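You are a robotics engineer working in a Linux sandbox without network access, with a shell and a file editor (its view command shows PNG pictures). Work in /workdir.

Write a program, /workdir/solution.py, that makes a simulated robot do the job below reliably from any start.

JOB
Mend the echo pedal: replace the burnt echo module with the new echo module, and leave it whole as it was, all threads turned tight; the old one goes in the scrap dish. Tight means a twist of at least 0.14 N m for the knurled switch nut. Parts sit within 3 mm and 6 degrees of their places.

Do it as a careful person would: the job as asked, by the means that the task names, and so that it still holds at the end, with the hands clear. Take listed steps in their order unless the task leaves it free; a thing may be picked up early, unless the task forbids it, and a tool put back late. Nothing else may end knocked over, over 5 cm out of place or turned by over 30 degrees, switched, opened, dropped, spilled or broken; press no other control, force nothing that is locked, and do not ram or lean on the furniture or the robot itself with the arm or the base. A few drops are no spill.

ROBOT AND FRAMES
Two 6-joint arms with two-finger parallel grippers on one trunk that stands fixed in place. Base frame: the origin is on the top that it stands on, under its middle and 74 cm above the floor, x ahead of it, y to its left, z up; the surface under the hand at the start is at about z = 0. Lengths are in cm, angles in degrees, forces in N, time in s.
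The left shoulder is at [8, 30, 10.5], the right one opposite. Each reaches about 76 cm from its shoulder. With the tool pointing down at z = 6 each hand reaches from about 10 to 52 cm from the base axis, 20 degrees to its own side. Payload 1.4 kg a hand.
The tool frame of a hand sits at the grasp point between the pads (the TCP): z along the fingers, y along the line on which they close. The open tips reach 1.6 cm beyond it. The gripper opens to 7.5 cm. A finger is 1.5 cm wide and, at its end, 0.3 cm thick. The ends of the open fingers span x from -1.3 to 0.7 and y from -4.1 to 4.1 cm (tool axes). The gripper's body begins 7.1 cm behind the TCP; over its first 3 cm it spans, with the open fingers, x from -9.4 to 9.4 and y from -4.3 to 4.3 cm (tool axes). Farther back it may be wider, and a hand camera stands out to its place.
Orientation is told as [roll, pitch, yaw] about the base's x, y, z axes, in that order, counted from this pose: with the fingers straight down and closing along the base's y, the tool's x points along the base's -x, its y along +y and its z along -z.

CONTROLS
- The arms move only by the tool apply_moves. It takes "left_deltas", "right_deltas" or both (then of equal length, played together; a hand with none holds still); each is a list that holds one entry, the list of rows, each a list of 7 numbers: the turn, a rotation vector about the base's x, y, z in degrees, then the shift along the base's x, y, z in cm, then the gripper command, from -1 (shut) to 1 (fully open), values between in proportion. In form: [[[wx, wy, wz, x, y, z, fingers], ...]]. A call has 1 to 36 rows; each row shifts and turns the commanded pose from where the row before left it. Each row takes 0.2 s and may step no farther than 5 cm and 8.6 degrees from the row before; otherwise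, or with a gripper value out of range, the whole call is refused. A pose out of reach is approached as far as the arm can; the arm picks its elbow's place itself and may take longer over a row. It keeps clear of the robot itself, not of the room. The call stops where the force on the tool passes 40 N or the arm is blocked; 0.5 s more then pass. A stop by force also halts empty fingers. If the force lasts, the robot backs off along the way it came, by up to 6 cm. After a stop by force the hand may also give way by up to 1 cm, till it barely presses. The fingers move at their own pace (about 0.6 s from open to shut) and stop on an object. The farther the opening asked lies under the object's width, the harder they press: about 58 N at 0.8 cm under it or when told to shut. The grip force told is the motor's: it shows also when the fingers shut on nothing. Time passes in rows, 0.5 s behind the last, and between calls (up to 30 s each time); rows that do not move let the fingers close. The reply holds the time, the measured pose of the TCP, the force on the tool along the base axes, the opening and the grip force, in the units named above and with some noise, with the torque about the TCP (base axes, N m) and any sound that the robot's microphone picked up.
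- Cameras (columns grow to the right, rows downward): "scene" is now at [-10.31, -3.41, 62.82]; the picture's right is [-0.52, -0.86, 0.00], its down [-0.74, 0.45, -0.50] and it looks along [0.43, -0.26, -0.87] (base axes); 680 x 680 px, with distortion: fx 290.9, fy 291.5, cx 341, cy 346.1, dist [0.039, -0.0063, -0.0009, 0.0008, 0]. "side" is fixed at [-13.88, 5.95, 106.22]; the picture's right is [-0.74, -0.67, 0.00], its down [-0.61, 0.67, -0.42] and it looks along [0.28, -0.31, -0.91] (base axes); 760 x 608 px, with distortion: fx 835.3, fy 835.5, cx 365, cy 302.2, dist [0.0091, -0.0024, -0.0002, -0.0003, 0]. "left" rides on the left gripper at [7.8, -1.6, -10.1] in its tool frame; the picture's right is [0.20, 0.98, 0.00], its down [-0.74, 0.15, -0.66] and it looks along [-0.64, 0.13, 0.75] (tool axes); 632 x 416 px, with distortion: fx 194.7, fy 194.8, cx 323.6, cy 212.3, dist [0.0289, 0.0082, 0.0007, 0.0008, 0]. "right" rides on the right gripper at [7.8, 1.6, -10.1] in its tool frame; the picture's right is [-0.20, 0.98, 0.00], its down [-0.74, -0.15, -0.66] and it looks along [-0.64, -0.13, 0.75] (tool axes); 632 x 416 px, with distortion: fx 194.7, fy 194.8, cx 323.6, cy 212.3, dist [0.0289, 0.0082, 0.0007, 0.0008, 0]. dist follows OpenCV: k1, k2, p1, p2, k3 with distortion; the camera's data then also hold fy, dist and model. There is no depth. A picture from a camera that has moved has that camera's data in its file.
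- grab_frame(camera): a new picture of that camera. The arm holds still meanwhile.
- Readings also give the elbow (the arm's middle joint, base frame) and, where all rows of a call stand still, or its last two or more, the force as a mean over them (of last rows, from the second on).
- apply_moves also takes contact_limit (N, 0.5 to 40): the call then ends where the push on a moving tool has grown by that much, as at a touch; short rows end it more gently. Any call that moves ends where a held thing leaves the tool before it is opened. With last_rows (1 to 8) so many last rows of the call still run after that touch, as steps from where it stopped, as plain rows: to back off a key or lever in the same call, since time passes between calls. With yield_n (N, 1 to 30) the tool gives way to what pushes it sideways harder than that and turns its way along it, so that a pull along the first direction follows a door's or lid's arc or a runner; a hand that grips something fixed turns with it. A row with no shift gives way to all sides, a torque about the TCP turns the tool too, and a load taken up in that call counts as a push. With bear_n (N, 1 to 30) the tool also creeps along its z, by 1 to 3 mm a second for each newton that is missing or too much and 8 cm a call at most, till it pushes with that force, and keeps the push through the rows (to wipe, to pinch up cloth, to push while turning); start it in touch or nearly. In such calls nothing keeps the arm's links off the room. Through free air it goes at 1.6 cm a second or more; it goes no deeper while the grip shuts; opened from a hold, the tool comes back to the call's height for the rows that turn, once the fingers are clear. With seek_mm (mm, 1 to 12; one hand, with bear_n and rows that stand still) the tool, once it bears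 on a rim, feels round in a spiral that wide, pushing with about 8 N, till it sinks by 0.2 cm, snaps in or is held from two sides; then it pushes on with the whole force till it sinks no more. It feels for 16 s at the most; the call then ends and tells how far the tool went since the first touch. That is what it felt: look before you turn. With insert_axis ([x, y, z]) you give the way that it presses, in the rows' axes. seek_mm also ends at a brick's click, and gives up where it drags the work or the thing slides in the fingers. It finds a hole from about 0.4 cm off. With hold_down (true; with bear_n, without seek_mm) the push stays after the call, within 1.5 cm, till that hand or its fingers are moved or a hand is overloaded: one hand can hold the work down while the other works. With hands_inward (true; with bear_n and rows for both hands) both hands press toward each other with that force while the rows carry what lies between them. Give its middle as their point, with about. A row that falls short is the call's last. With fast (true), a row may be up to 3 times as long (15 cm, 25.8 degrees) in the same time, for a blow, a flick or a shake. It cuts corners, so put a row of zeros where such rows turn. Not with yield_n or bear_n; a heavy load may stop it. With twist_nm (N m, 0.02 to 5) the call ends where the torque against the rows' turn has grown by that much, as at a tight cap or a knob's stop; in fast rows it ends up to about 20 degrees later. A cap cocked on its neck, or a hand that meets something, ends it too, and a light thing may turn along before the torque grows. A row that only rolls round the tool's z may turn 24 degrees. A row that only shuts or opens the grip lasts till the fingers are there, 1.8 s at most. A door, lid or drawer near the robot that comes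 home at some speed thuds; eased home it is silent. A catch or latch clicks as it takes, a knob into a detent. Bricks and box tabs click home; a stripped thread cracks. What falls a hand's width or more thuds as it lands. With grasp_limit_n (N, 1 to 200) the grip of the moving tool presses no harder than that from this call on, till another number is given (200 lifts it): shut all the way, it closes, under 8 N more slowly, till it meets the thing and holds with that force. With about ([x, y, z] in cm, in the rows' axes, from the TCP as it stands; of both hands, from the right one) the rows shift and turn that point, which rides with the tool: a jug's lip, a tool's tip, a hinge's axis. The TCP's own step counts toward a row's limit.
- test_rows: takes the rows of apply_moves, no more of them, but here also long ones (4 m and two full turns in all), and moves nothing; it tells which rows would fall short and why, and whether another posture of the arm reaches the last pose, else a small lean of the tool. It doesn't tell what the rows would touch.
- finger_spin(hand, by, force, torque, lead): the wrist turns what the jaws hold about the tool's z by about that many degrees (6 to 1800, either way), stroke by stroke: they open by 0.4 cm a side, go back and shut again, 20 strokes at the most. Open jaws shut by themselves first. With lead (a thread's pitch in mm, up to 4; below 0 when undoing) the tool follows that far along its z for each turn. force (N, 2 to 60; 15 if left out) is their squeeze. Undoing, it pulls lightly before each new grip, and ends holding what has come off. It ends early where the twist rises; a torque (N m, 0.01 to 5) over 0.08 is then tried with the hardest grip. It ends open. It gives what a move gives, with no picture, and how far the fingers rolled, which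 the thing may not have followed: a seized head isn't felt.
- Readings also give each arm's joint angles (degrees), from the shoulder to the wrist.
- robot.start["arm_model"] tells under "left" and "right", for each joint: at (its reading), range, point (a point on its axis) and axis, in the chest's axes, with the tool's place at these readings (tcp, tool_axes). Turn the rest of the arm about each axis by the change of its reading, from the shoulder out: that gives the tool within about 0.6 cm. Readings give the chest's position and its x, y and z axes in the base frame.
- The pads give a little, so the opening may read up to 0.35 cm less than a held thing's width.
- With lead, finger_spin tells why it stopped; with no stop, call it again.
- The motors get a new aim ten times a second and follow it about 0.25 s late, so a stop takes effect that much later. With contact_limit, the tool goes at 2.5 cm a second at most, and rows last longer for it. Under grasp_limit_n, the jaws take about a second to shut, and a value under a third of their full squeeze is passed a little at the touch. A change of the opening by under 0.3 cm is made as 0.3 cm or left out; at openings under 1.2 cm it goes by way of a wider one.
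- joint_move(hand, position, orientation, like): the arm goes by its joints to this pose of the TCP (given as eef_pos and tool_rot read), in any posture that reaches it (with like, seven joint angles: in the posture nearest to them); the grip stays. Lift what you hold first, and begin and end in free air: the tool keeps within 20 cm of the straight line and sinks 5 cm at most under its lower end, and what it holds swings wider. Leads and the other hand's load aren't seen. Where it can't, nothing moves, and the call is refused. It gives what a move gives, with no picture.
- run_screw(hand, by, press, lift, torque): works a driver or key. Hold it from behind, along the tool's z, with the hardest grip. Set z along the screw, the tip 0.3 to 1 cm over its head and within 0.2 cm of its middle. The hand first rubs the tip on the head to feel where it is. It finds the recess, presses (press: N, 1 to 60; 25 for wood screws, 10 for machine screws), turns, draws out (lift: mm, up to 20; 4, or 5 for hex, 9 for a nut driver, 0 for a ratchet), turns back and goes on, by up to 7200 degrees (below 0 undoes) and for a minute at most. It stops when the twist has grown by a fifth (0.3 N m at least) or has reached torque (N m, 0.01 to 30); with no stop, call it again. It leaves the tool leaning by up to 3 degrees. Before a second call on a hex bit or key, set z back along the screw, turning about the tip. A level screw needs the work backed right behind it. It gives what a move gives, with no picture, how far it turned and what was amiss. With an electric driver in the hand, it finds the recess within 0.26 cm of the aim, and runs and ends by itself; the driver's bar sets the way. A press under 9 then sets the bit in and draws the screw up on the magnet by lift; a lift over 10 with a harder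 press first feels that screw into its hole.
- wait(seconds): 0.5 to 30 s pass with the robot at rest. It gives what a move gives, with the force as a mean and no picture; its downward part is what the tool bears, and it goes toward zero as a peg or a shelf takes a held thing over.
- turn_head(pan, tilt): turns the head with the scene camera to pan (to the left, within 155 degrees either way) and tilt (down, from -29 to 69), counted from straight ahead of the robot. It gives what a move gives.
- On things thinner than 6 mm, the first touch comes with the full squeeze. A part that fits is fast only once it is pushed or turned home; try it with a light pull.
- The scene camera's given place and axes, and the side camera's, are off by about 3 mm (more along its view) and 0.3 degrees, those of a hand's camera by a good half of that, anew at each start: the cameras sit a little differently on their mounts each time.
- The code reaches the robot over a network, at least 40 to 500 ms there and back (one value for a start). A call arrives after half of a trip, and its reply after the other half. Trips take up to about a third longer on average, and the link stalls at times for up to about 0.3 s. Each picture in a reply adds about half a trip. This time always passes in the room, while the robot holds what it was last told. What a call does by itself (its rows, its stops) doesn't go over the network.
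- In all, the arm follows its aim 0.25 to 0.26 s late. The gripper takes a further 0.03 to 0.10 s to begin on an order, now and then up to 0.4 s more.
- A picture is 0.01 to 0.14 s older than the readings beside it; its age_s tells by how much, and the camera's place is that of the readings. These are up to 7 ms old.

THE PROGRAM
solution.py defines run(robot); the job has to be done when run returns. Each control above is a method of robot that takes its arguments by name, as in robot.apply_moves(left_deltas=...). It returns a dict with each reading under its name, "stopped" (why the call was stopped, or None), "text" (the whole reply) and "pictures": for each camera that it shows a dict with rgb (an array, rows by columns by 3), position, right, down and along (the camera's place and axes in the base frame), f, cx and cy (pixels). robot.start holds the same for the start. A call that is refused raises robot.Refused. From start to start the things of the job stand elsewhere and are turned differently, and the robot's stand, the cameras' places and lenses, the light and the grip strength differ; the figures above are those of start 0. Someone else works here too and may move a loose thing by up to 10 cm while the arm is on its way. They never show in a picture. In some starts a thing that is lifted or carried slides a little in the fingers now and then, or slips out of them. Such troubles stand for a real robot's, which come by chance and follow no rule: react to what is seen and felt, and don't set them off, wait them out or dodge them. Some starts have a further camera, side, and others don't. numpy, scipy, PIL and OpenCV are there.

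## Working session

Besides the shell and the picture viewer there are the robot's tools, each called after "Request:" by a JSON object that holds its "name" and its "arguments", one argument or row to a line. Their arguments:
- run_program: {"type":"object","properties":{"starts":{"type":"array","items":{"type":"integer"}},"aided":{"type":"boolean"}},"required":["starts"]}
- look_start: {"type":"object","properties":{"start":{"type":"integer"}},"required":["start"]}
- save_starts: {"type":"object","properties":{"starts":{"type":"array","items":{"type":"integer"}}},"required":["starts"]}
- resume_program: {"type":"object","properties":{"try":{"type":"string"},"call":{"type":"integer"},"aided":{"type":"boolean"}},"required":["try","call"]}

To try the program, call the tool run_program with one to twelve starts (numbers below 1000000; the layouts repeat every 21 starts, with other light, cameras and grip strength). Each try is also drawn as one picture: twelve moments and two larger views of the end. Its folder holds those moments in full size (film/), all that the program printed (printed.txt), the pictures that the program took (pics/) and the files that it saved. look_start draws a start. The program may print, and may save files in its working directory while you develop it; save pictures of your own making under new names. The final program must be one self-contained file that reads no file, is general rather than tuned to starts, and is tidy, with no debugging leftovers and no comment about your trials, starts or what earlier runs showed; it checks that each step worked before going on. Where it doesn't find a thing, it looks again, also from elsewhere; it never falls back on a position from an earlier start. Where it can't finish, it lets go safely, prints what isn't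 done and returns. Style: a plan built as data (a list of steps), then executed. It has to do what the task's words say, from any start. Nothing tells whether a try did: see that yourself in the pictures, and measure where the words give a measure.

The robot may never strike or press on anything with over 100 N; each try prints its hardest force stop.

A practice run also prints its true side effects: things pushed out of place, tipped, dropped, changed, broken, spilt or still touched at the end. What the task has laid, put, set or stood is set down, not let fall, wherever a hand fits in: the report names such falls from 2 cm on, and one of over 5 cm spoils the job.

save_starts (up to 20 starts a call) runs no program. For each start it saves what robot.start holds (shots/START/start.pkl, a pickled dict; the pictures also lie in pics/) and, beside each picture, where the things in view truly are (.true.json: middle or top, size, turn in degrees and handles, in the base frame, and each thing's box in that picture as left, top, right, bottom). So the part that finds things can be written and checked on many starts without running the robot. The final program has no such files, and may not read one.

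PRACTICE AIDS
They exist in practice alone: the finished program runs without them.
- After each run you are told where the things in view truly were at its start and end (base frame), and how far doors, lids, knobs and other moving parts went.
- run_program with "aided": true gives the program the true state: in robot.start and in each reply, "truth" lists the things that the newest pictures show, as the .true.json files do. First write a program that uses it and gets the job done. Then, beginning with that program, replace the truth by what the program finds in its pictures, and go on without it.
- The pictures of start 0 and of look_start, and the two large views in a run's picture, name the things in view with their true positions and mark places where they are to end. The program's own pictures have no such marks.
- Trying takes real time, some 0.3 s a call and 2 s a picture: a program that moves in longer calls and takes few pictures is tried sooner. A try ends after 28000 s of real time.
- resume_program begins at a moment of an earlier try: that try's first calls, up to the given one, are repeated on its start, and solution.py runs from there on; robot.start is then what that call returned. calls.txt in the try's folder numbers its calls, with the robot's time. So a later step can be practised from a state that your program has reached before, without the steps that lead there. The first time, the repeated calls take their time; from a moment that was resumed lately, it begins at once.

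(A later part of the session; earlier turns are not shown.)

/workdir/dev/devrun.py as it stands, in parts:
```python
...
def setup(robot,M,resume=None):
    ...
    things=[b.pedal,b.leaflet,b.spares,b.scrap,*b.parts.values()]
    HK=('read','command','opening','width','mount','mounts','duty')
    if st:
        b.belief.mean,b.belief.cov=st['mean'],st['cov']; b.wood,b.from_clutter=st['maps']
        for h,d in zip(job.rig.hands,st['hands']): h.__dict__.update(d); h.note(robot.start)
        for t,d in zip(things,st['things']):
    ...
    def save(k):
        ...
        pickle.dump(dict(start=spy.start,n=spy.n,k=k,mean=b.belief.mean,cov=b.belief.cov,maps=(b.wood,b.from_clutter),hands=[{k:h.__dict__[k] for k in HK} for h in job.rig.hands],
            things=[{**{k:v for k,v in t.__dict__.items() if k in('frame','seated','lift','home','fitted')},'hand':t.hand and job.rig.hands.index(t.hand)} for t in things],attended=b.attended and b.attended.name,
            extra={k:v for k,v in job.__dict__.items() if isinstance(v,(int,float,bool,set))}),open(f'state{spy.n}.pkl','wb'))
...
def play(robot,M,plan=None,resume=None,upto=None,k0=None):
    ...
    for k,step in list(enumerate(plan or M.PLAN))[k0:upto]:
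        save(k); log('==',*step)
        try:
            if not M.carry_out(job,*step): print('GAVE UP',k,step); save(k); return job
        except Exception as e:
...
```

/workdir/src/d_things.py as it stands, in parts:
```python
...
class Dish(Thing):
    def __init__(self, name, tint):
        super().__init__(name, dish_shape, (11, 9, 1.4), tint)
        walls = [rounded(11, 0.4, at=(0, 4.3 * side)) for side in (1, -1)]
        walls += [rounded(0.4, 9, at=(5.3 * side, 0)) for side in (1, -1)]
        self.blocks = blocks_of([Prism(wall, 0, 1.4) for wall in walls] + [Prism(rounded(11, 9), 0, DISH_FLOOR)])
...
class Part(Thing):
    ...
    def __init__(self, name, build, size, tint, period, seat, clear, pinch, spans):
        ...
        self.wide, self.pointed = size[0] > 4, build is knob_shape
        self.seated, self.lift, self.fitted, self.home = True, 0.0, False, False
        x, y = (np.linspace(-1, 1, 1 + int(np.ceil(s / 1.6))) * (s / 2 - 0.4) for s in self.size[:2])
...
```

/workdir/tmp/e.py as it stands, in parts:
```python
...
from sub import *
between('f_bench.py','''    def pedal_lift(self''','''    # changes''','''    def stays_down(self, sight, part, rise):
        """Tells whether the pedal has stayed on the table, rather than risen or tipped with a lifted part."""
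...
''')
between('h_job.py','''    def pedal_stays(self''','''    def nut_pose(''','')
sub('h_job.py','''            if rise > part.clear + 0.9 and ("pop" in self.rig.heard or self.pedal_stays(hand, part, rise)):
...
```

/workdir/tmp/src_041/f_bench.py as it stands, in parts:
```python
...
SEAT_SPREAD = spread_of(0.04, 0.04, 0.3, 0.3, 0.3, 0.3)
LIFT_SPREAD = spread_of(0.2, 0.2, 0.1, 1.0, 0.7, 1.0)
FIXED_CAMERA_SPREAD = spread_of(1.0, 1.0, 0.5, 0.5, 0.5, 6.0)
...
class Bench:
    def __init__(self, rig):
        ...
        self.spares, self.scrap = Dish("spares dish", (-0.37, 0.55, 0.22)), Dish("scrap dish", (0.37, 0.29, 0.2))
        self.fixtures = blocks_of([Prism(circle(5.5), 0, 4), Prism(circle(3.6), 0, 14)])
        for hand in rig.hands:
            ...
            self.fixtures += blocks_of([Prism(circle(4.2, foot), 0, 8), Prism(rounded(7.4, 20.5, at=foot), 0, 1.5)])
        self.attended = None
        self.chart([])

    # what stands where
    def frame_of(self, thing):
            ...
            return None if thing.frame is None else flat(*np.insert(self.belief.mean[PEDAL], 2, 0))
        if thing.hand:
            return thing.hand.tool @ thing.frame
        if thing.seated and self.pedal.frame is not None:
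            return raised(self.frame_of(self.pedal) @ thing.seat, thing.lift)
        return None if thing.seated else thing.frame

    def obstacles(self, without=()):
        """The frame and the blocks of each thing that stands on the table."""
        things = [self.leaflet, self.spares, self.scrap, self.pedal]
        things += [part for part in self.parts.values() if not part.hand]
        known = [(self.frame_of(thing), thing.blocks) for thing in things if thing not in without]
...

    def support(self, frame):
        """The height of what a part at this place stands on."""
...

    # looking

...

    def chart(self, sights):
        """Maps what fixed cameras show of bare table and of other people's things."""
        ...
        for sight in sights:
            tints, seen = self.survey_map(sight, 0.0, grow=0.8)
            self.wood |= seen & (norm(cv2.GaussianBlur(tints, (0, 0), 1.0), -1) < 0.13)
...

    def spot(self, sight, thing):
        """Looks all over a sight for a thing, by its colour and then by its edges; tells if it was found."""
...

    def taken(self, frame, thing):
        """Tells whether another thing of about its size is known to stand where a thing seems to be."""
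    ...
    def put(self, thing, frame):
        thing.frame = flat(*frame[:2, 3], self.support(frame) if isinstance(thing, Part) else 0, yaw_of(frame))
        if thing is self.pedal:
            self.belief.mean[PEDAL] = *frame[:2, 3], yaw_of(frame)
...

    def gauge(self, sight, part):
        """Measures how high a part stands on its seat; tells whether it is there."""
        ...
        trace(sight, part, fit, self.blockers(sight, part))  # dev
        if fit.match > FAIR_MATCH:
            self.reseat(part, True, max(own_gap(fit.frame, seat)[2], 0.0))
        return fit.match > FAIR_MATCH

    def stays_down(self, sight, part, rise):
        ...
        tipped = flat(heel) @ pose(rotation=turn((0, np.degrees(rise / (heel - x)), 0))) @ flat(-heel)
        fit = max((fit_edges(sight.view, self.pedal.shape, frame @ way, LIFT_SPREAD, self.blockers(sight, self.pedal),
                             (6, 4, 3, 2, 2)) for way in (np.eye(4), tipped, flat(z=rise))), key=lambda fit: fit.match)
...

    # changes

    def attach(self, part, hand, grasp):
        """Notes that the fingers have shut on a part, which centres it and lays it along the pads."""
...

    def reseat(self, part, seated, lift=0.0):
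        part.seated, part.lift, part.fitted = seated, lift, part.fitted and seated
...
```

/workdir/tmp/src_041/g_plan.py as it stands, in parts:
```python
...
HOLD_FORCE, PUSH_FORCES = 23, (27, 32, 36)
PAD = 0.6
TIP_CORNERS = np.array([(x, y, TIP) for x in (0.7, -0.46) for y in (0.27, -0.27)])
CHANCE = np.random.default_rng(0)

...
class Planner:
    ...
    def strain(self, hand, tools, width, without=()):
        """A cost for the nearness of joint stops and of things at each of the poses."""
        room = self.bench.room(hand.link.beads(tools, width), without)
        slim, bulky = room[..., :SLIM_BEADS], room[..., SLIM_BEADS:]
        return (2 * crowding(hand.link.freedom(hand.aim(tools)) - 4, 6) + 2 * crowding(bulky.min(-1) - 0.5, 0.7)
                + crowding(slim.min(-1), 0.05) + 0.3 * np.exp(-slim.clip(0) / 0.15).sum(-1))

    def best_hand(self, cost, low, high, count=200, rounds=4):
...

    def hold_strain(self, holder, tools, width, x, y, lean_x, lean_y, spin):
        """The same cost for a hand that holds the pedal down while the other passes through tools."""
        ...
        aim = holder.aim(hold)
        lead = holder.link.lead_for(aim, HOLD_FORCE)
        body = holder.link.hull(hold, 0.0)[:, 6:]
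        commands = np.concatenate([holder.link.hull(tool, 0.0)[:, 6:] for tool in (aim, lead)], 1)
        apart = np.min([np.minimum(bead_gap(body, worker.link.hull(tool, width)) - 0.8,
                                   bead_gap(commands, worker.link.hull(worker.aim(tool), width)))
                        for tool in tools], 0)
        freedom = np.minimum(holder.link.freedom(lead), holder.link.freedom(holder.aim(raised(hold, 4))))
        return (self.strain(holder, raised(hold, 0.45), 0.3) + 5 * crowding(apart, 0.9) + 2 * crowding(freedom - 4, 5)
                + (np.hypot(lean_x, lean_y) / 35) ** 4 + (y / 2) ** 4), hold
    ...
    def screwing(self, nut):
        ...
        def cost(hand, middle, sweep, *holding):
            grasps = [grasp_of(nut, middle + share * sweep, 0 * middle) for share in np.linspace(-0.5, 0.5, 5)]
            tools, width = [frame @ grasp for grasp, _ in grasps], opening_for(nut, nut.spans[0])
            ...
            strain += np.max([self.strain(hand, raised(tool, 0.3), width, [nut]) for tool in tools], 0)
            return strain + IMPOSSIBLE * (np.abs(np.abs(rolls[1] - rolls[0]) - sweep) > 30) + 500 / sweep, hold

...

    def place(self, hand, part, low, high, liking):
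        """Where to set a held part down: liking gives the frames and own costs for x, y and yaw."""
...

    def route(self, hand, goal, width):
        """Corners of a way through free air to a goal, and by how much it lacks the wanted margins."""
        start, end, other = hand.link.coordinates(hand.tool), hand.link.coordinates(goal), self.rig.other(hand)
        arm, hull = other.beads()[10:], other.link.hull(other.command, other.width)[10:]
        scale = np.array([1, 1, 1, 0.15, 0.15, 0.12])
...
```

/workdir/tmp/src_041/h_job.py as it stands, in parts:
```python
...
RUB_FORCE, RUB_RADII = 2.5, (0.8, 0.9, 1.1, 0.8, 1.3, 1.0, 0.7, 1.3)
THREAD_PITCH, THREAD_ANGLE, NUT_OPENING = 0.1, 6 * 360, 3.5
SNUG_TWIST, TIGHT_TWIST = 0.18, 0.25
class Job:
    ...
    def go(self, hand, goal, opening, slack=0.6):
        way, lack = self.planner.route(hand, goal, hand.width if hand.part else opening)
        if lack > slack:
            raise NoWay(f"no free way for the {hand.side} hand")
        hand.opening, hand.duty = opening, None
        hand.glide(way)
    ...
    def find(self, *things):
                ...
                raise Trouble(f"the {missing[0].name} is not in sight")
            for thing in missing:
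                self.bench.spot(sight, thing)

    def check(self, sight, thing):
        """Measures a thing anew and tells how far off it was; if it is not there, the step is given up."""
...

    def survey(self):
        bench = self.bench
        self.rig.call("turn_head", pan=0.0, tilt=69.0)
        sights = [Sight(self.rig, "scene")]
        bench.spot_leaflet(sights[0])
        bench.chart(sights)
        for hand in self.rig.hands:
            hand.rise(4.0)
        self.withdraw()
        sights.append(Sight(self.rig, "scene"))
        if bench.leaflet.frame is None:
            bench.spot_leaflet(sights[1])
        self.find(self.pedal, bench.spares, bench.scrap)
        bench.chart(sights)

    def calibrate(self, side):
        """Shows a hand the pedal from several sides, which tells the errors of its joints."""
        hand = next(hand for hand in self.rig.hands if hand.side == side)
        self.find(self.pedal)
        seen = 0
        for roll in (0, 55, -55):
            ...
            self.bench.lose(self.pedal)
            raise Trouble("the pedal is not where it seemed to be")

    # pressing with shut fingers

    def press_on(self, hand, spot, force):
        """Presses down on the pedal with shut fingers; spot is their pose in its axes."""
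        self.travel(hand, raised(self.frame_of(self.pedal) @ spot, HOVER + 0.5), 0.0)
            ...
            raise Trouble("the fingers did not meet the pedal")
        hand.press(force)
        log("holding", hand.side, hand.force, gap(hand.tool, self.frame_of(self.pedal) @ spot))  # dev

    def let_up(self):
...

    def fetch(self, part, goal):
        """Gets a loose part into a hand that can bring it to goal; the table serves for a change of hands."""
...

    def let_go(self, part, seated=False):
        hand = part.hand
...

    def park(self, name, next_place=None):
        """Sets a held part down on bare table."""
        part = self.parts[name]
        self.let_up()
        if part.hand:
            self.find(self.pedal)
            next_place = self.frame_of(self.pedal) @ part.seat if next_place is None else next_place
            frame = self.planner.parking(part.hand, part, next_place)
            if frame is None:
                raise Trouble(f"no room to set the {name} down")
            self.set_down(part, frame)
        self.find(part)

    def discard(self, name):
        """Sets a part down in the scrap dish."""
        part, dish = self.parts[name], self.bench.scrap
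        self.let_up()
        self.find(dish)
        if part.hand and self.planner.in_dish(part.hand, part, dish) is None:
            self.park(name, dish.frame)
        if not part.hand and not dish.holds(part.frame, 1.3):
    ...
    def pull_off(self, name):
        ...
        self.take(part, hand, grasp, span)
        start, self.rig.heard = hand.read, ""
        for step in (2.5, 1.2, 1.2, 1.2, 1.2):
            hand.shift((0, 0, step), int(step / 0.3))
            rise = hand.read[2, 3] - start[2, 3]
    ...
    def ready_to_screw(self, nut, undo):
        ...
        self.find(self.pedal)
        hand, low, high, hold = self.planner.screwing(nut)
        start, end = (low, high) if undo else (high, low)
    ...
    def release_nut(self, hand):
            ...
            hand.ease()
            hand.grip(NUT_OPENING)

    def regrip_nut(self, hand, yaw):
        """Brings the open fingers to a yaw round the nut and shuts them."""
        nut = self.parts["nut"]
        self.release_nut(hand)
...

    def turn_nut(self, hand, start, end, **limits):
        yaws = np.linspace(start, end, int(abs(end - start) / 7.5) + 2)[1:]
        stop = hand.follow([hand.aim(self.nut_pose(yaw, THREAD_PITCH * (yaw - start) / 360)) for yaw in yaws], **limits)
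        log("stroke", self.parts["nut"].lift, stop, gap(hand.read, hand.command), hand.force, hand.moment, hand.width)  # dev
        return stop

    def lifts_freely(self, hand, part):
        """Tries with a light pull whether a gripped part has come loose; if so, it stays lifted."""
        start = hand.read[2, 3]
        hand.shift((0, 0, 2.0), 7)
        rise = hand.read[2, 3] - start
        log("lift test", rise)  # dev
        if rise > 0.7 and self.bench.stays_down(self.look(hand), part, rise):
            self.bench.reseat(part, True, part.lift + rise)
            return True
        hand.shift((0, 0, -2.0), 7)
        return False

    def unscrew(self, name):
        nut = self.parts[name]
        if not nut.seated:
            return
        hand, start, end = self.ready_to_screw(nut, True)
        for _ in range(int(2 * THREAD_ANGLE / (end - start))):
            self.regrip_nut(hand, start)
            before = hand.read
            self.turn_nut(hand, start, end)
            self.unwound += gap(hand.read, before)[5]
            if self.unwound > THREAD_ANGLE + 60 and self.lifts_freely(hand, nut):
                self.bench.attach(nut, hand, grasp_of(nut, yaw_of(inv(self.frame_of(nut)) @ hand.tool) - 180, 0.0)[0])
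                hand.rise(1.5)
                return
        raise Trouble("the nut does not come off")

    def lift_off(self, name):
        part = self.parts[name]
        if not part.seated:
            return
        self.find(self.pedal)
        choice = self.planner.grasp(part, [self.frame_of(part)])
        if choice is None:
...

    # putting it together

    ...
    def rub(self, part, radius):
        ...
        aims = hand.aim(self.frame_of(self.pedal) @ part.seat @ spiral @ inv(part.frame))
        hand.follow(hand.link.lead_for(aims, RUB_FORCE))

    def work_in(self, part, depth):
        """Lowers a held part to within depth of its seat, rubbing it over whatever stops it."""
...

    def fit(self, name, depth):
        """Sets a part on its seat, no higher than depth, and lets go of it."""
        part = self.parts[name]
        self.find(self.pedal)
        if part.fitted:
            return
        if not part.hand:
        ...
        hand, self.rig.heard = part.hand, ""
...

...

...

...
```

```bash
cd /workdir; python - <<'E'
import sys; sys.path.insert(0,'dev')
from sub import *
F='f_bench.py'
sub(F,'LIFT_SPREAD = spread_of(0.2, 0.2, 0.1, 1.0, 0.7, 1.0)','LIFT_SPREAD = spread_of(0.6, 0.6, 0.15, 1.0, 0.7, 2.5)\nJOSTLE_SPREAD = spread_of(0.25, 0.25, 1.5)')
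sub(F,'''        self.attended = None
        self.chart([])
''','''        self.attended, self.charted = None, []
        self.chart()
''')
between(F,'    def support(self, frame):','    # looking','''    def floors(self, thing):
        """The heights at which a thing may have come to lie: on the table, or a small one on the cover."""
        cover = self.parts["cover"]
        if thing.size[0] > cover.size[1] or cover.hand or self.frame_of(cover) is None:
            return [0.0]
        return [0.0, self.frame_of(cover)[2, 3] + cover.size[2]]

    def support(self, thing, frame):
        """The height of what a thing stands on that seems to be at a frame."""
        floor = min(self.floors(thing), key=lambda floor: abs(floor - frame[2, 3]))
        in_dish = isinstance(thing, Part) and any(dish.holds(frame) for dish in self.dishes)
        return floor or DISH_FLOOR * in_dish

''')
sub(F,'''        self.fixtures = blocks_of([Prism(circle(5.5)''','''        self.dishes = [self.spares, self.scrap]
        self.fixtures = blocks_of([Prism(circle(5.5)''')
sub(F,'things = [self.leaflet, self.spares, self.scrap, self.pedal]\n        things += [part for part in self.parts.values() if not part.hand]','things = [self.leaflet, self.pedal, *self.dishes] + [part for part in self.parts.values() if not part.hand]')
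between(F,'    def chart(self, sights):','            tints, seen = self.survey_map(sight, 0.0','''    def chart(self, *sights):
        """Maps what these and the earlier sights of a fixed camera show of bare table and of other people's things."""
        self.wood, known = np.zeros((2,) + GRID.shape[:2], bool)
        self.charted += sights
        for sight in self.charted:
''')
between(F,'    def spot(self, sight, thing):','    def taken(self','''    def likenesses(self, sight, thing, floor):
        """Fits of a thing's edges wherever a sight shows a patch of its colour and size at a height."""
        tints, seen = self.survey_map(sight, floor + 0.8 * thing.size[2], thing)
        mask = seen & (norm(tints - thing.tint[:2], -1) < thing.tint[2])
        if floor:
            on_cover = carry(inv(self.frame_of(self.parts["cover"])), stack(*np.moveaxis(GRID, -1, 0), 0))
            mask &= np.all(np.abs(on_cover[..., :2]) < self.parts["cover"].size[:2] / 2 + 1.5, -1)
        patches = cv2.morphologyEx(mask.astype(np.uint8), cv2.MORPH_CLOSE, np.ones((3, 3), np.uint8))
        count, labels = cv2.connectedComponents(patches)
        shares = np.bincount(labels.ravel(), minlength=count)[1:] * CELL ** 2 / thing.size[:2].prod()
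        back, blockers, fits = inv(sight.camera), self.blockers(sight, thing), []
        spread = FIXED_CAMERA_SPREAD + (spread_of(0, 0, 0.5, 2, 2, 0) if sight.hand else 0)
        for label in [k + 1 for k in np.argsort(np.abs(np.log(shares)))[:4] if 0.3 < shares[k] < 3.5]:
            (x, y), (length, width), yaw = cv2.minAreaRect(GRID[labels == label].astype(np.float32))
            yaws = yaw + 90 * (width > length) + np.arange(0, 360, 90 if np.ptp(thing.size[:2]) < 3 else 180)
            yaws = [yaw for yaw in yaws if thing.heading is None or abs(wrap(yaw - thing.heading)) <= 90]
            for yaw in yaws[:1] if thing.round else yaws:
                frame = back @ flat(x, y, self.support(thing, flat(x, y, floor)), yaw)
                fits.append(search(sight.view, thing.shape, frame, 0.7 + 0.12 * thing.size[0],
                                   0 if thing.round else 20, spread, blockers, 2))
        top = stack(*np.meshgrid(*[np.linspace(-0.4, 0.4, 7)] * 2), 0).reshape(-1, 3) * thing.size
        return [fit for fit in fits if fit.match > 0.65 and self.in_view(fit, thing) > 0.55
                and mask[cells(carry(sight.camera @ fit.frame, top))].mean() > 0.3
                and not self.taken(sight.camera @ fit.frame, thing)]

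    def spot(self, sight, thing):
        """Looks all over a sight for a thing. A dish near a part is placed by the same sight."""
        fits = [fit for floor in self.floors(thing) for fit in self.likenesses(sight, thing, floor)]
        log("spot", thing.name, [(f.match, f.seen, (sight.camera @ f.frame)[:3, 3]) for f in fits])  # dev
        if fits:
            frame = sight.camera @ max(fits, key=lambda fit: fit.match * fit.seen).frame
            for dish in self.dishes:
                if isinstance(thing, Part) and dish.holds(frame, -3.0):
                    self.spot(sight, dish)
            self.put(thing, frame)

    def spot_on_seat(self, sight, part):
        """Tells whether a near sight shows a lost part on its seat."""
        pedal = self.frame_of(self.pedal)
        if sight.hand and pedal is not None and norm(gap(pedal @ part.seat, sight.camera)[:3]) < 22:
            self.reseat(part, True)
            if not (self.see(sight, self.pedal) and self.gauge(sight, part, GOOD_MATCH - 0.1)):
                self.reseat(part, False)
        return part.seated

''')
sub(F,'''        thing.frame = flat(*frame[:2, 3], self.support(frame) if isinstance(thing, Part) else 0, yaw_of(frame))
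''','''        thing.frame, thing.heading = flat(*frame[:2, 3], self.support(thing, frame), yaw_of(frame)), yaw_of(frame)
''')
sub(F,'''    def gauge(self, sight, part):''','''    def gauge(self, sight, part, least_match=FAIR_MATCH):''')
sub(F,'''        if fit.match > FAIR_MATCH:
            self.reseat(part, True, max(own_gap(fit.frame, seat)[2], 0.0))
        return fit.match > FAIR_MATCH
''','''        if fit.match > least_match:
            self.reseat(part, True, max(own_gap(fit.frame, seat)[2], 0.0))
        return fit.match > least_match
''')
between(F,'        fit = max((fit_edges(sight.view, self.pedal.shape, frame @ way','    # changes','''        fit = max((locate(sight.view, self.pedal.shape, frame @ way, LIFT_SPREAD, self.blockers(sight, self.pedal), True)
                   for way in (np.eye(4), tipped, flat(z=rise))), key=lambda fit: fit.match)
        log("pedal lift", rise, fit.match, carry(inv(frame) @ fit.frame, (x, 0, 0)))  # dev
        return carry(inv(frame) @ fit.frame, (x, 0, 0))[2] < rise / 2 if fit.match > FAIR_MATCH else rise > 1.5

''')
sub(F,'''    def attach(self, part, hand, grasp):''','''    def jostle(self):
        """Notes that a push or pull may have shifted the pedal."""
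        self.belief.cov[PEDAL, PEDAL] += JOSTLE_SPREAD

    def attach(self, part, hand, grasp):''')
sub(F,'''        if thing.hand:
            self.detach(thing)
        elif thing.seated:
            self.reseat(thing, False)
''','''        if self.frame_of(thing) is not None:
            thing.heading = yaw_of(self.frame_of(thing))
        if thing.hand:
            self.detach(thing)
        elif thing.seated:
            self.reseat(thing, False)
''')
sub('d_things.py','''        super().__init__(name, dish_shape, (11, 9, 1.4), tint)
''','''        super().__init__(name, dish_shape, (11, 9, 1.4), tint)
        self.heading = 0.0
''')

G='g_plan.py'
sub(G,'''        """A cost for the nearness of joint stops and of things at each of the poses."""
        room = self.bench.room(hand.link.beads(tools, width), without)
        slim, bulky = room[..., :SLIM_BEADS], room[..., SLIM_BEADS:]
        return (2 * crowding(hand.link.freedom(hand.aim(tools)) - 4, 6) + 2 * crowding(bulky.min(-1) - 0.5, 0.7)
                + crowding(slim.min(-1), 0.05) + 0.3 * np.exp(-slim.clip(0) / 0.15).sum(-1))
''','''        """A cost for the nearness of joint stops, of things and of snags at each of the poses."""
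        room = self.bench.room(hand.link.beads(tools, width), without)
        slim, bulky = room[..., :SLIM_BEADS], room[..., SLIM_BEADS:]
        from_snags = [norm(carry(tools, SHOULDERS) - carry(snag, SHOULDERS), -1).mean(-1) for snag in hand.snags]
        return (2 * crowding(hand.link.freedom(hand.aim(tools)) - 4, 6) + 2 * crowding(bulky.min(-1) - 0.5, 0.7)
                + crowding(slim.min(-1), 0.05) + 0.3 * np.exp(-slim.clip(0) / 0.15).sum(-1)
                + sum(3 * np.exp(-(distance / 6) ** 2) for distance in from_snags))
'''.replace('SHOULDERS','BODY_ENDS'))
sub(G,'CHANCE = np','BODY_ENDS = np.array([(8.0, 0, -10), (-8.0, 0, -8)])\nCHANCE = np')
sub(G,'''    def hold_strain(self''','''    def lifting(self, part):
        """The same for taking a part from where it is to some vacant place."""
        frame, reach = self.bench.frame_of(part), max(part.size[0] / 2 - 4.5, 0)
        places, costs = self.vacancies(part, frame)

        def cost(hand, rank, *grasp):
            return self.grasp_strain(hand, part, [frame, places[rank.astype(int)]], *grasp) + costs[rank.astype(int)]

        hand, choice = self.best_hand(cost, (0, -180, -35, -reach), (len(costs) - 1, 180, 35, reach), 800)
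        return hand and (hand, *grasp_of(part, *choice[1:]))

    def hold_strain(self''')
sub(G,'''        lead = holder.link.lead_for(aim, HOLD_FORCE)
        body = holder.link.hull(hold, 0.0)[:, 6:]
        commands = np.concatenate([holder.link.hull(tool, 0.0)[:, 6:] for tool in (aim, lead)], 1)
''','''        leads = [holder.link.lead_for(aim, share * HOLD_FORCE) for share in (1.0, 0.65, 0.3)]
        body = holder.link.hull(hold, 0.0)[:, 6:]
        commands = np.concatenate([holder.link.hull(tool, 0.0)[:, 6:] for tool in (aim, leads[0])], 1)
''')
sub(G,'''        freedom = np.minimum(holder.link.freedom(lead), holder.link.freedom(holder.aim(raised(hold, 4))))
''','''        freedom = np.min([holder.link.freedom(tool) for tool in [holder.aim(raised(hold, 4)), *leads]], 0)
''')
between(G,'            grasps = [grasp_of(nut, middle','            return strain + IMPOSSIBLE','''            tools = [frame @ grasp_of(nut, middle + share * sweep, 0 * middle)[0] for share in np.linspace(-0.5, 0.5, 9)]
            lifted = [raised(tool, 3.5) for tool in tools[::2]]
            strain, hold = self.hold_strain(self.rig.other(hand), tools[::2] + lifted, NUT_OPENING, *holding)
            rolls = [hand.link.posture(tool)["q"][:, 5] for tool in (tools[0], tools[-1])]
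            strain += 1.5 * np.max([self.strain(hand, raised(tool, 0.3), NUT_OPENING, [nut]) for tool in tools], 0)
''')
sub(G,'PAD = 0.6\n','PAD, NUT_OPENING = 0.6, 3.5\n')
between(G,'    def place(self, hand, part','    def route(self','''    def vacancies(self, part, next_place):
        """Frames for a part on bare table near where it goes next, the best ones first, and their costs."""
        x, y, yaw = CHANCE.uniform((7, -55, -180), (38, 55, 180), (40000, 3)).T
        frames = flat(x, y, 0, yaw)
        room = self.free_room(part)[cells(carry(frames, part.beads[::2, :3]))].min(-1) - (1.4 if part.wide else 2.1)
        costs = (3 * crowding(room, 0.8) + norm(frames[:, :2, 3] - next_place[:2, 3], 1) / 8
                 + (wrap(yaw - yaw_of(next_place), part.period or 1) / 90) ** 2)
        best = np.argsort(costs)[:np.clip(np.sum(room > 0), 1, 2500)]
        return frames[best], costs[best]

    def place(self, part, frames, costs):
        """The one of some frames with their costs at which a held part is best set down, or None."""
        hand, tools = part.hand, frames @ inv(part.frame)
        costs = (costs + self.strain(hand, raised(tools, 0.1), opening_for(part, hand.width))
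                 + crowding(hand.link.freedom(hand.aim(raised(tools, 4))) - 4, 4))
        log("place", part.name, frames[np.argmin(costs), :2, 3], yaw_of(frames[np.argmin(costs)]), costs.min(), np.sum(costs < IMPOSSIBLE))  # dev
        return frames[np.argmin(costs)] if costs.min() < IMPOSSIBLE else None

    def parking(self, part, next_place):
        return self.place(part, *self.vacancies(part, next_place))

    def in_dish(self, part, dish):
        x, y, yaw = CHANCE.uniform(-1, 1, (3, 2000)) * [[2.2], [1.2], [180]]
        return self.place(part, dish.frame @ flat(x, y, DISH_FLOOR, yaw), (x / 2) ** 2 + (y / 1.5) ** 2)

''')
sub(G,'other.link.hull(other.command, other.width)','other.link.hull(other.sent, other.width)')

H='h_job.py'
sub(H,'THREAD_PITCH, THREAD_ANGLE, NUT_OPENING = 0.1, 6 * 360, 3.5','THREAD_PITCH, THREAD_ANGLE = 0.1, 6 * 360')
sub(H,'''        if lack > slack:
            raise NoWay''','''        if lack > slack:
            hand.snags.append(goal)
            raise NoWay''')
sub(H,'''            for thing in missing:
                self.bench.spot(sight, thing)
''','''            for thing in missing:
                if not (isinstance(thing, Part) and self.bench.spot_on_seat(sight, thing)):
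                    self.bench.spot(sight, thing)
''')
between(H,'    def survey(self):','    def calibrate','''    def survey(self):
        bench = self.bench
        self.rig.call("turn_head", pan=0.0, tilt=69.0)
        sight = Sight(self.rig, "scene")
        bench.spot_leaflet(sight)
        bench.chart(sight)
        for hand in self.rig.hands:
            hand.rise(4.0)
        self.withdraw()
        sight = Sight(self.rig, "scene")
        if bench.leaflet.frame is None:
            bench.spot_leaflet(sight)
        self.find(self.pedal, *bench.dishes)
        self.parts["new module"].heading = self.pedal.heading
        bench.chart(sight)

''')
sub(H,'''        """Shows a hand the pedal from several sides, which tells the errors of its joints."""''','''        """Shows a hand the pedal from several sides, which tells the errors of its joints. Then the head looks
        at the part of the table that this arm hid before."""''')
sub(H,'''            raise Trouble("the pedal is not where it seemed to be")
''','''            raise Trouble("the pedal is not where it seemed to be")
        sight = Sight(self.rig, "scene")
        for thing in (*self.bench.dishes, self.parts["new module"]):
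            self.bench.spot(sight, thing)
        self.bench.chart(sight)
''')
sub(H,'''        hand.press(force)
''','''        hand.press(force)
        self.bench.jostle()
''')
between(H,'    def fetch(self, part, goal):','    def let_go','''    def pick_up(self, part, choice):
        if choice is None:
            self.bench.doubt(part)
            raise Trouble(f"no hand can take the {part.name}")
        on_pedal = self.frame_of(part)[2, 3] > DISH_FLOOR + 0.1
        self.take(part, *choice)
        if on_pedal and not self.lifts_freely(part):
            part.fitted = True
            raise Trouble(f"the {part.name} sits fast")
        part.hand.rise(max(part.clear - 0.8, 0.5) if on_pedal else 2.5)

    def lifts_freely(self, part):
        """Tries with a light pull whether a held part comes away from the pedal; if not, lets go of it there."""
        hand, start = part.hand, part.hand.read[2, 3]
        hand.shift((0, 0, 2.0), 7)
        rise = hand.read[2, 3] - start
        log("lift test", rise)  # dev
        self.bench.jostle()
        if rise > 0.7 and self.bench.stays_down(self.look(hand), part, rise):
            return True
        hand.shift((0, 0, -2.0), 7)
        self.let_go(part, True)
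        return False

    def fetch(self, part, goal):
        """Gets a part into a hand that can bring it to goal; the table serves for a change of hands."""
        for _ in range(2):
            self.find(part)
            through = self.planner.grasp(part, [self.frame_of(part), goal])
            self.pick_up(part, through or self.planner.lifting(part))
            if through:
                return
            self.park(part.name, goal)
        raise Trouble(f"no hand can bring the {part.name} to its place")

''')
between(H,'    def park(self, name','    def discard','''    def park(self, name, next_place=None):
        """Brings a part that is off its seat to bare table."""
        part = self.parts[name]
        self.let_up()
        self.find(self.pedal, part)
        if not part.hand and not part.seated and part.frame[2, 3] > DISH_FLOOR:
            self.pick_up(part, self.planner.lifting(part))
        if part.hand:
            frame = self.planner.parking(part, self.frame_of(self.pedal) @ part.seat if next_place is None else next_place)
            if frame is None:
                raise Trouble(f"no room to set the {name} down")
            self.set_down(part, frame)
        self.find(part)
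        if part.seated or part.frame[2, 3] > DISH_FLOOR:
            raise Trouble(f"the {name} is not on the table")

''')
sub(H,'''        self.find(dish)
        if part.hand and self.planner.in_dish(part.hand, part, dish) is None:''','''        self.find(dish, part)
        if part.seated:
            raise Trouble(f"the {name} is still on its seat")
        if part.hand and self.planner.in_dish(part, dish) is None:''')
sub(H,'self.planner.in_dish(part.hand, part, dish)\n','self.planner.in_dish(part, dish)\n')
sub(H,'''        part = self.parts[name]
        if not part.seated:
            return
        self.find(self.pedal)
        hand, grasp, span, hold''','''        part = self.parts[name]
        self.find(self.pedal, part)
        if not part.seated:
            return
        hand, grasp, span, hold''')
sub(H,'''        start, self.rig.heard = hand.read, ""
''','''        start, self.rig.heard = hand.read, ""
        self.bench.jostle()
''')
sub(H,'''        self.find(self.pedal)
        hand, low, high, hold''','''        hand, low, high, hold''')
sub(H,'''            hand.grip(NUT_OPENING)

''','''            hand.grip(NUT_OPENING)
            self.bench.jostle()
            self.bench.see(self.look(hand), self.pedal)

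''')
between(H,'    def turn_nut(self','    # putting it together','''    def turn_nut(self, hand, start, end, **limits):
        """Makes a stroke with the nut in the fingers; tells whether a limit on the twist ended it."""
        yaws, before = np.linspace(start, end, int(abs(end - start) / 7.5) + 2)[1:], hand.read
        stop = hand.follow([hand.aim(self.nut_pose(yaw, THREAD_PITCH * (yaw - start) / 360)) for yaw in yaws], **limits)
        self.unwound += gap(hand.read, before)[5]
        log("stroke", self.parts["nut"].lift, stop, gap(hand.read, hand.command), hand.force, hand.moment, hand.width)  # dev
        if stop == "reach":
            raise NoWay(f"the {hand.side} hand does not get round")
        return stop == "twist"

    def unscrew(self, name):
        nut = self.parts[name]
        self.find(self.pedal, nut)
        if not nut.seated:
            return
        hand, start, end = self.ready_to_screw(nut, True)
        for _ in range(int(2 * THREAD_ANGLE / (end - start))):
            self.regrip_nut(hand, start)
            self.turn_nut(hand, start, end)
            if self.unwound > THREAD_ANGLE + 60:
                self.bench.attach(nut, hand, grasp_of(nut, yaw_of(inv(self.frame_of(nut)) @ hand.tool) - 180, 0.0)[0])
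                if self.lifts_freely(nut):
                    hand.rise(1.5)
                    return
        raise Trouble("the nut does not come off")

    def lift_off(self, name):
        part = self.parts[name]
        self.find(self.pedal, part)
        if not part.seated:
            return
        choice = self.planner.lifting(part) or self.planner.grasp(part, [self.frame_of(part)])
        if choice is None:
            raise Trouble(f"no hand can take the {name}")
        self.take(part, *choice)
        start = part.hand.tool
        for height in (0.8, 2.0, part.clear + 1.2):
            part.hand.settle(raised(start, height), 0.15, 2)
        self.bench.jostle()

''')
sub(H,'''        hand.follow(hand.link.lead_for(aims, RUB_FORCE))
''','''        hand.follow(hand.link.lead_for(aims, RUB_FORCE))
        self.bench.jostle()
''')
between(H,'    def fit(self, name, depth):','    def twist_to','''    def fit(self, name, depth):
        """Sets a part on its seat, no higher than depth, and lets go of it."""
        part = self.parts[name]
        self.find(self.pedal, part)
        if part.fitted:
            return
        if not part.hand:
            self.fetch(part, raised(self.frame_of(self.pedal) @ part.seat, depth / 2))
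        hand, self.rig.heard = part.hand, ""
        self.bench.see(self.look(hand), part)
        self.line_up(part)
        self.work_in(part, depth)
        self.let_go(part, True)
        askew = self.bench.askew(self.confirm_seat(hand, part), part)
        log("askew", askew)  # dev
        part.fitted = part.lift < depth + 0.15 and abs(askew) < 3.6
        if not part.fitted:
            raise Trouble(f"the {name} does not stand right on its seat")
        if part.wide:
            self.bench.reseat(part, True)

    def plug_in(self, name, depth):
        """Fits a part and pushes on its top till it snaps home."""
        part = self.parts[name]
        self.find(self.pedal, part)
        if part.seated and not part.fitted:
            self.pull_off(name)
            self.let_up()
        self.fit(name, depth)
        hand, spot = self.planner.pushing(part)
        for force in PUSH_FORCES:
            self.press_on(hand, spot, force)
            self.let_up()
            self.confirm_seat(hand, part)
            if self.rig.heard.rfind("snap") > self.rig.heard.rfind("pop"):
                return
        part.fitted = False
        raise Trouble(f"the {name} does not snap home")

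    def screw_on(self, name):
        """Runs the nut down its thread and turns it tight."""
        nut, friction = self.parts[name], [0.12]
        hand, start, end = self.ready_to_screw(nut, False)
        for _ in range(int(1.7 * THREAD_ANGLE / (start - end))):
            self.regrip_nut(hand, start)
            if not self.turn_nut(hand, start, end, twist_nm=SNUG_TWIST):
                friction.append(hand.moment[2])
                continue
            log("holder after stop", self.rig.other(hand).force)  # dev
            self.rig.other(hand).press(HOLD_FORCE)
            self.regrip_nut(hand, start)
            if self.twist_to(hand, start, np.median(friction) + TIGHT_TWIST):
                self.release_nut(hand)
                hand.rise(HOVER)
                self.let_up()
                return
        raise Trouble("the nut does not get tight")

''')
between(H,'    def free(self, hand):','    def put_aside','''    def free(self, hand):
        """Takes a hand clear of what it touches; a part that has caught on its seat stays there."""
        if hand.duty == "rest":
            return
        hand.snags.append(hand.tool)
        hand.ease()
        part, hand.duty = hand.part, None
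        if part and hand.width < part.size.min() / 2:
            self.bench.lose(part)
        if not hand.part and hand.opening < hand.width - 0.3:
            hand.grip(min(hand.width + 1.2, 7.5))
        if hand.part and self.pedal.frame is not None and norm(self.off_seat(part)[:3]) < part.entry:
            self.lifts_freely(part)
        hand.rise(float(np.clip(7.5 - hand.beads()[:, 2].min(), 0.5, 6.0)))

''')
sub(F,'''    def reseat(self, part''','''    def doubt(self, part):
        """Lets a loose part be sought anew."""
        if not part.seated:
            self.lose(part)

    def reseat(self, part''')
sub('d_things.py','self.seated, self.lift, self.fitted, self.home = True, 0.0, False, False','self.seated, self.lift, self.fitted = True, 0.0, False')
open('src/i_run.py','w').write('''from h_job import *

# ---------------------------------------------------------------- the plan

ATTEMPTS = 8
# Each step is a name and its actions (a method of Job with its arguments). After a mishap the step begins again;
# an action whose result still stands passes at once.
PLAN = [
    ("look round", [("survey",)]),
    ("calibrate the left hand", [("calibrate", "left")]),
    ("calibrate the right hand", [("calibrate", "right")]),
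    ("take knob 3 off", [("pull_off", "knob 3"), ("park", "knob 3")]),
    ("take knob 2 off", [("pull_off", "knob 2"), ("park", "knob 2")]),
    ("take knob 1 off", [("pull_off", "knob 1"), ("park", "knob 1")]),
    ("take the nut off", [("unscrew", "nut"), ("park", "nut")]),
    ("take the cover off", [("lift_off", "cover"), ("park", "cover")]),
    ("scrap the burnt module", [("pull_off", "burnt module"), ("discard", "burnt module")]),
    ("plug the new module in", [("plug_in", "new module", 0.25)]),
    ("put the cover on", [("fit", "cover", 0.35)]),
    ("screw the nut tight", [("fit", "nut", 1.1), ("screw_on", "nut")]),
    ("put knob 1 on", [("plug_in", "knob 1", 0.45)]),
    ("put knob 2 on", [("plug_in", "knob 2", 0.45)]),
    ("put knob 3 on", [("plug_in", "knob 3", 0.45)]),
    ("take the hands clear", [("withdraw",)]),
]


def tried(action, *arguments):
    """Runs an action and tells whether it worked."""
    try:
        action(*arguments)
    except Trouble as trouble:
        print(f"{action.__name__}: {trouble}")
        log("TROUBLE", action.__name__, trouble)  # dev
        return False
    return True


def recover(job, empty_hands):
    """Frees the hands, the one that holds the pedal last, and may set down what they carry."""
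    for hand in sorted(job.rig.hands, key=lambda hand: hand.duty == "hold"):
        tried(job.free, hand)
    for hand in job.rig.hands if empty_hands else ():
        tried(job.put_aside, hand)


def carry_out(job, actions):
    for hand in job.rig.hands:
        hand.snags = []
    for attempt in range(ATTEMPTS):
        if all(tried(getattr(job, action), *arguments) for action, *arguments in actions):
            return True
        recover(job, attempt % 2 == 1)
    return False


def run(robot):
    job = Job(robot)
    for index, (_, actions) in enumerate(PLAN):
        if not carry_out(job, actions):
            tried(job.withdraw)
            print("Not done:", "; ".join(name for name, _ in PLAN[index:]))
            return
    print("The pedal is mended and the burnt module is in the scrap dish.")
''')
sub('/workdir/dev/devrun.py',"log('==',*step)","log('==',*[x for a in step[1] for x in a])")
sub('/workdir/dev/devrun.py',"M.carry_out(job,*step)","M.carry_out(job,step[1])")
sub('/workdir/dev/devrun.py',"HK=('read','command',","HK=('read','command','sent',")
sub('/workdir/dev/devrun.py',"('frame','seated','lift','home','fitted')","('frame','seated','lift','heading','fitted')")
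sub('/workdir/dev/devrun.py',"h.__dict__.update(d); h.note(robot.start)","h.__dict__.update(d); h.note(robot.start); h.sent=d.get('sent',h.command)")
E
python dev/build.py tmp/b.py; python -m pyflakes tmp/b.py 2>&1 | head
```

```text
long 1182 121 fit = max((locate(sight.view, self.pedal.shape, frame @ way,
long 1364 121 tools = [frame @ grasp_of(nut, middle + share * sweep, 0 * m
long 1719 123 frame = self.planner.parking(part, self.frame_of(self.pedal)
2065 lines
python3.13: No module named pyflakes
```

```bash
cd /workdir; ls; wc -l src/*.py; ls dev; ls runs | tail -30
```

```text
dev
pics
runs
shots
solution.py
src
start0
tmp
   101 src/a_geo.py
   137 src/b_arm.py
   301 src/c_vis.py
   157 src/d_things.py
   216 src/e_rig.py
   319 src/f_bench.py
   268 src/g_plan.py
   524 src/h_job.py
    64 src/i_run.py
  2087 total
__pycache__
arm.py
base1.py
base2.py
base3.py
build.py
cal1.py
cal2.py
chk.py
cov1.py
devlog.py
devrun.py
dish1.py
draw.py
ex.py
ex2.py
ex3.py
fing.py
fing2.py
fit0.py
fr.py
geo.py
kin.py
lg.sh
o.sh
ov.py
ped.py
ped2.py
pr.sh
probe.py
shapefit.py
st.py
stub.sh
sub.py
sum.sh
t_col.py
t_dry.py
t_edge.py
t_gap.py
t_leaf.py
t_leaf2.py
t_match.py
t_open.py
t_plan.py
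t_ptr.py
t_ptr2.py
t_self.py
t_self2.py
t_self3.py
t_spot.py
t_tint.py
t_view.py
tr.py
view.py
vis.py
w.sh
035_start8
036_start0
036_start1
036_start3
037_start1
037_start4
038_start0
038_start1
038_start3
038_start5
038_start7
038_start9
039_start10
039_start11
039_start12
039_start22
039_start23
039_start25
039_start27
039_start29
040_start10
041_start13
041_start14
041_start15
041_start16
041_start17
041_start18
041_start19
041_start20
041_start50
```

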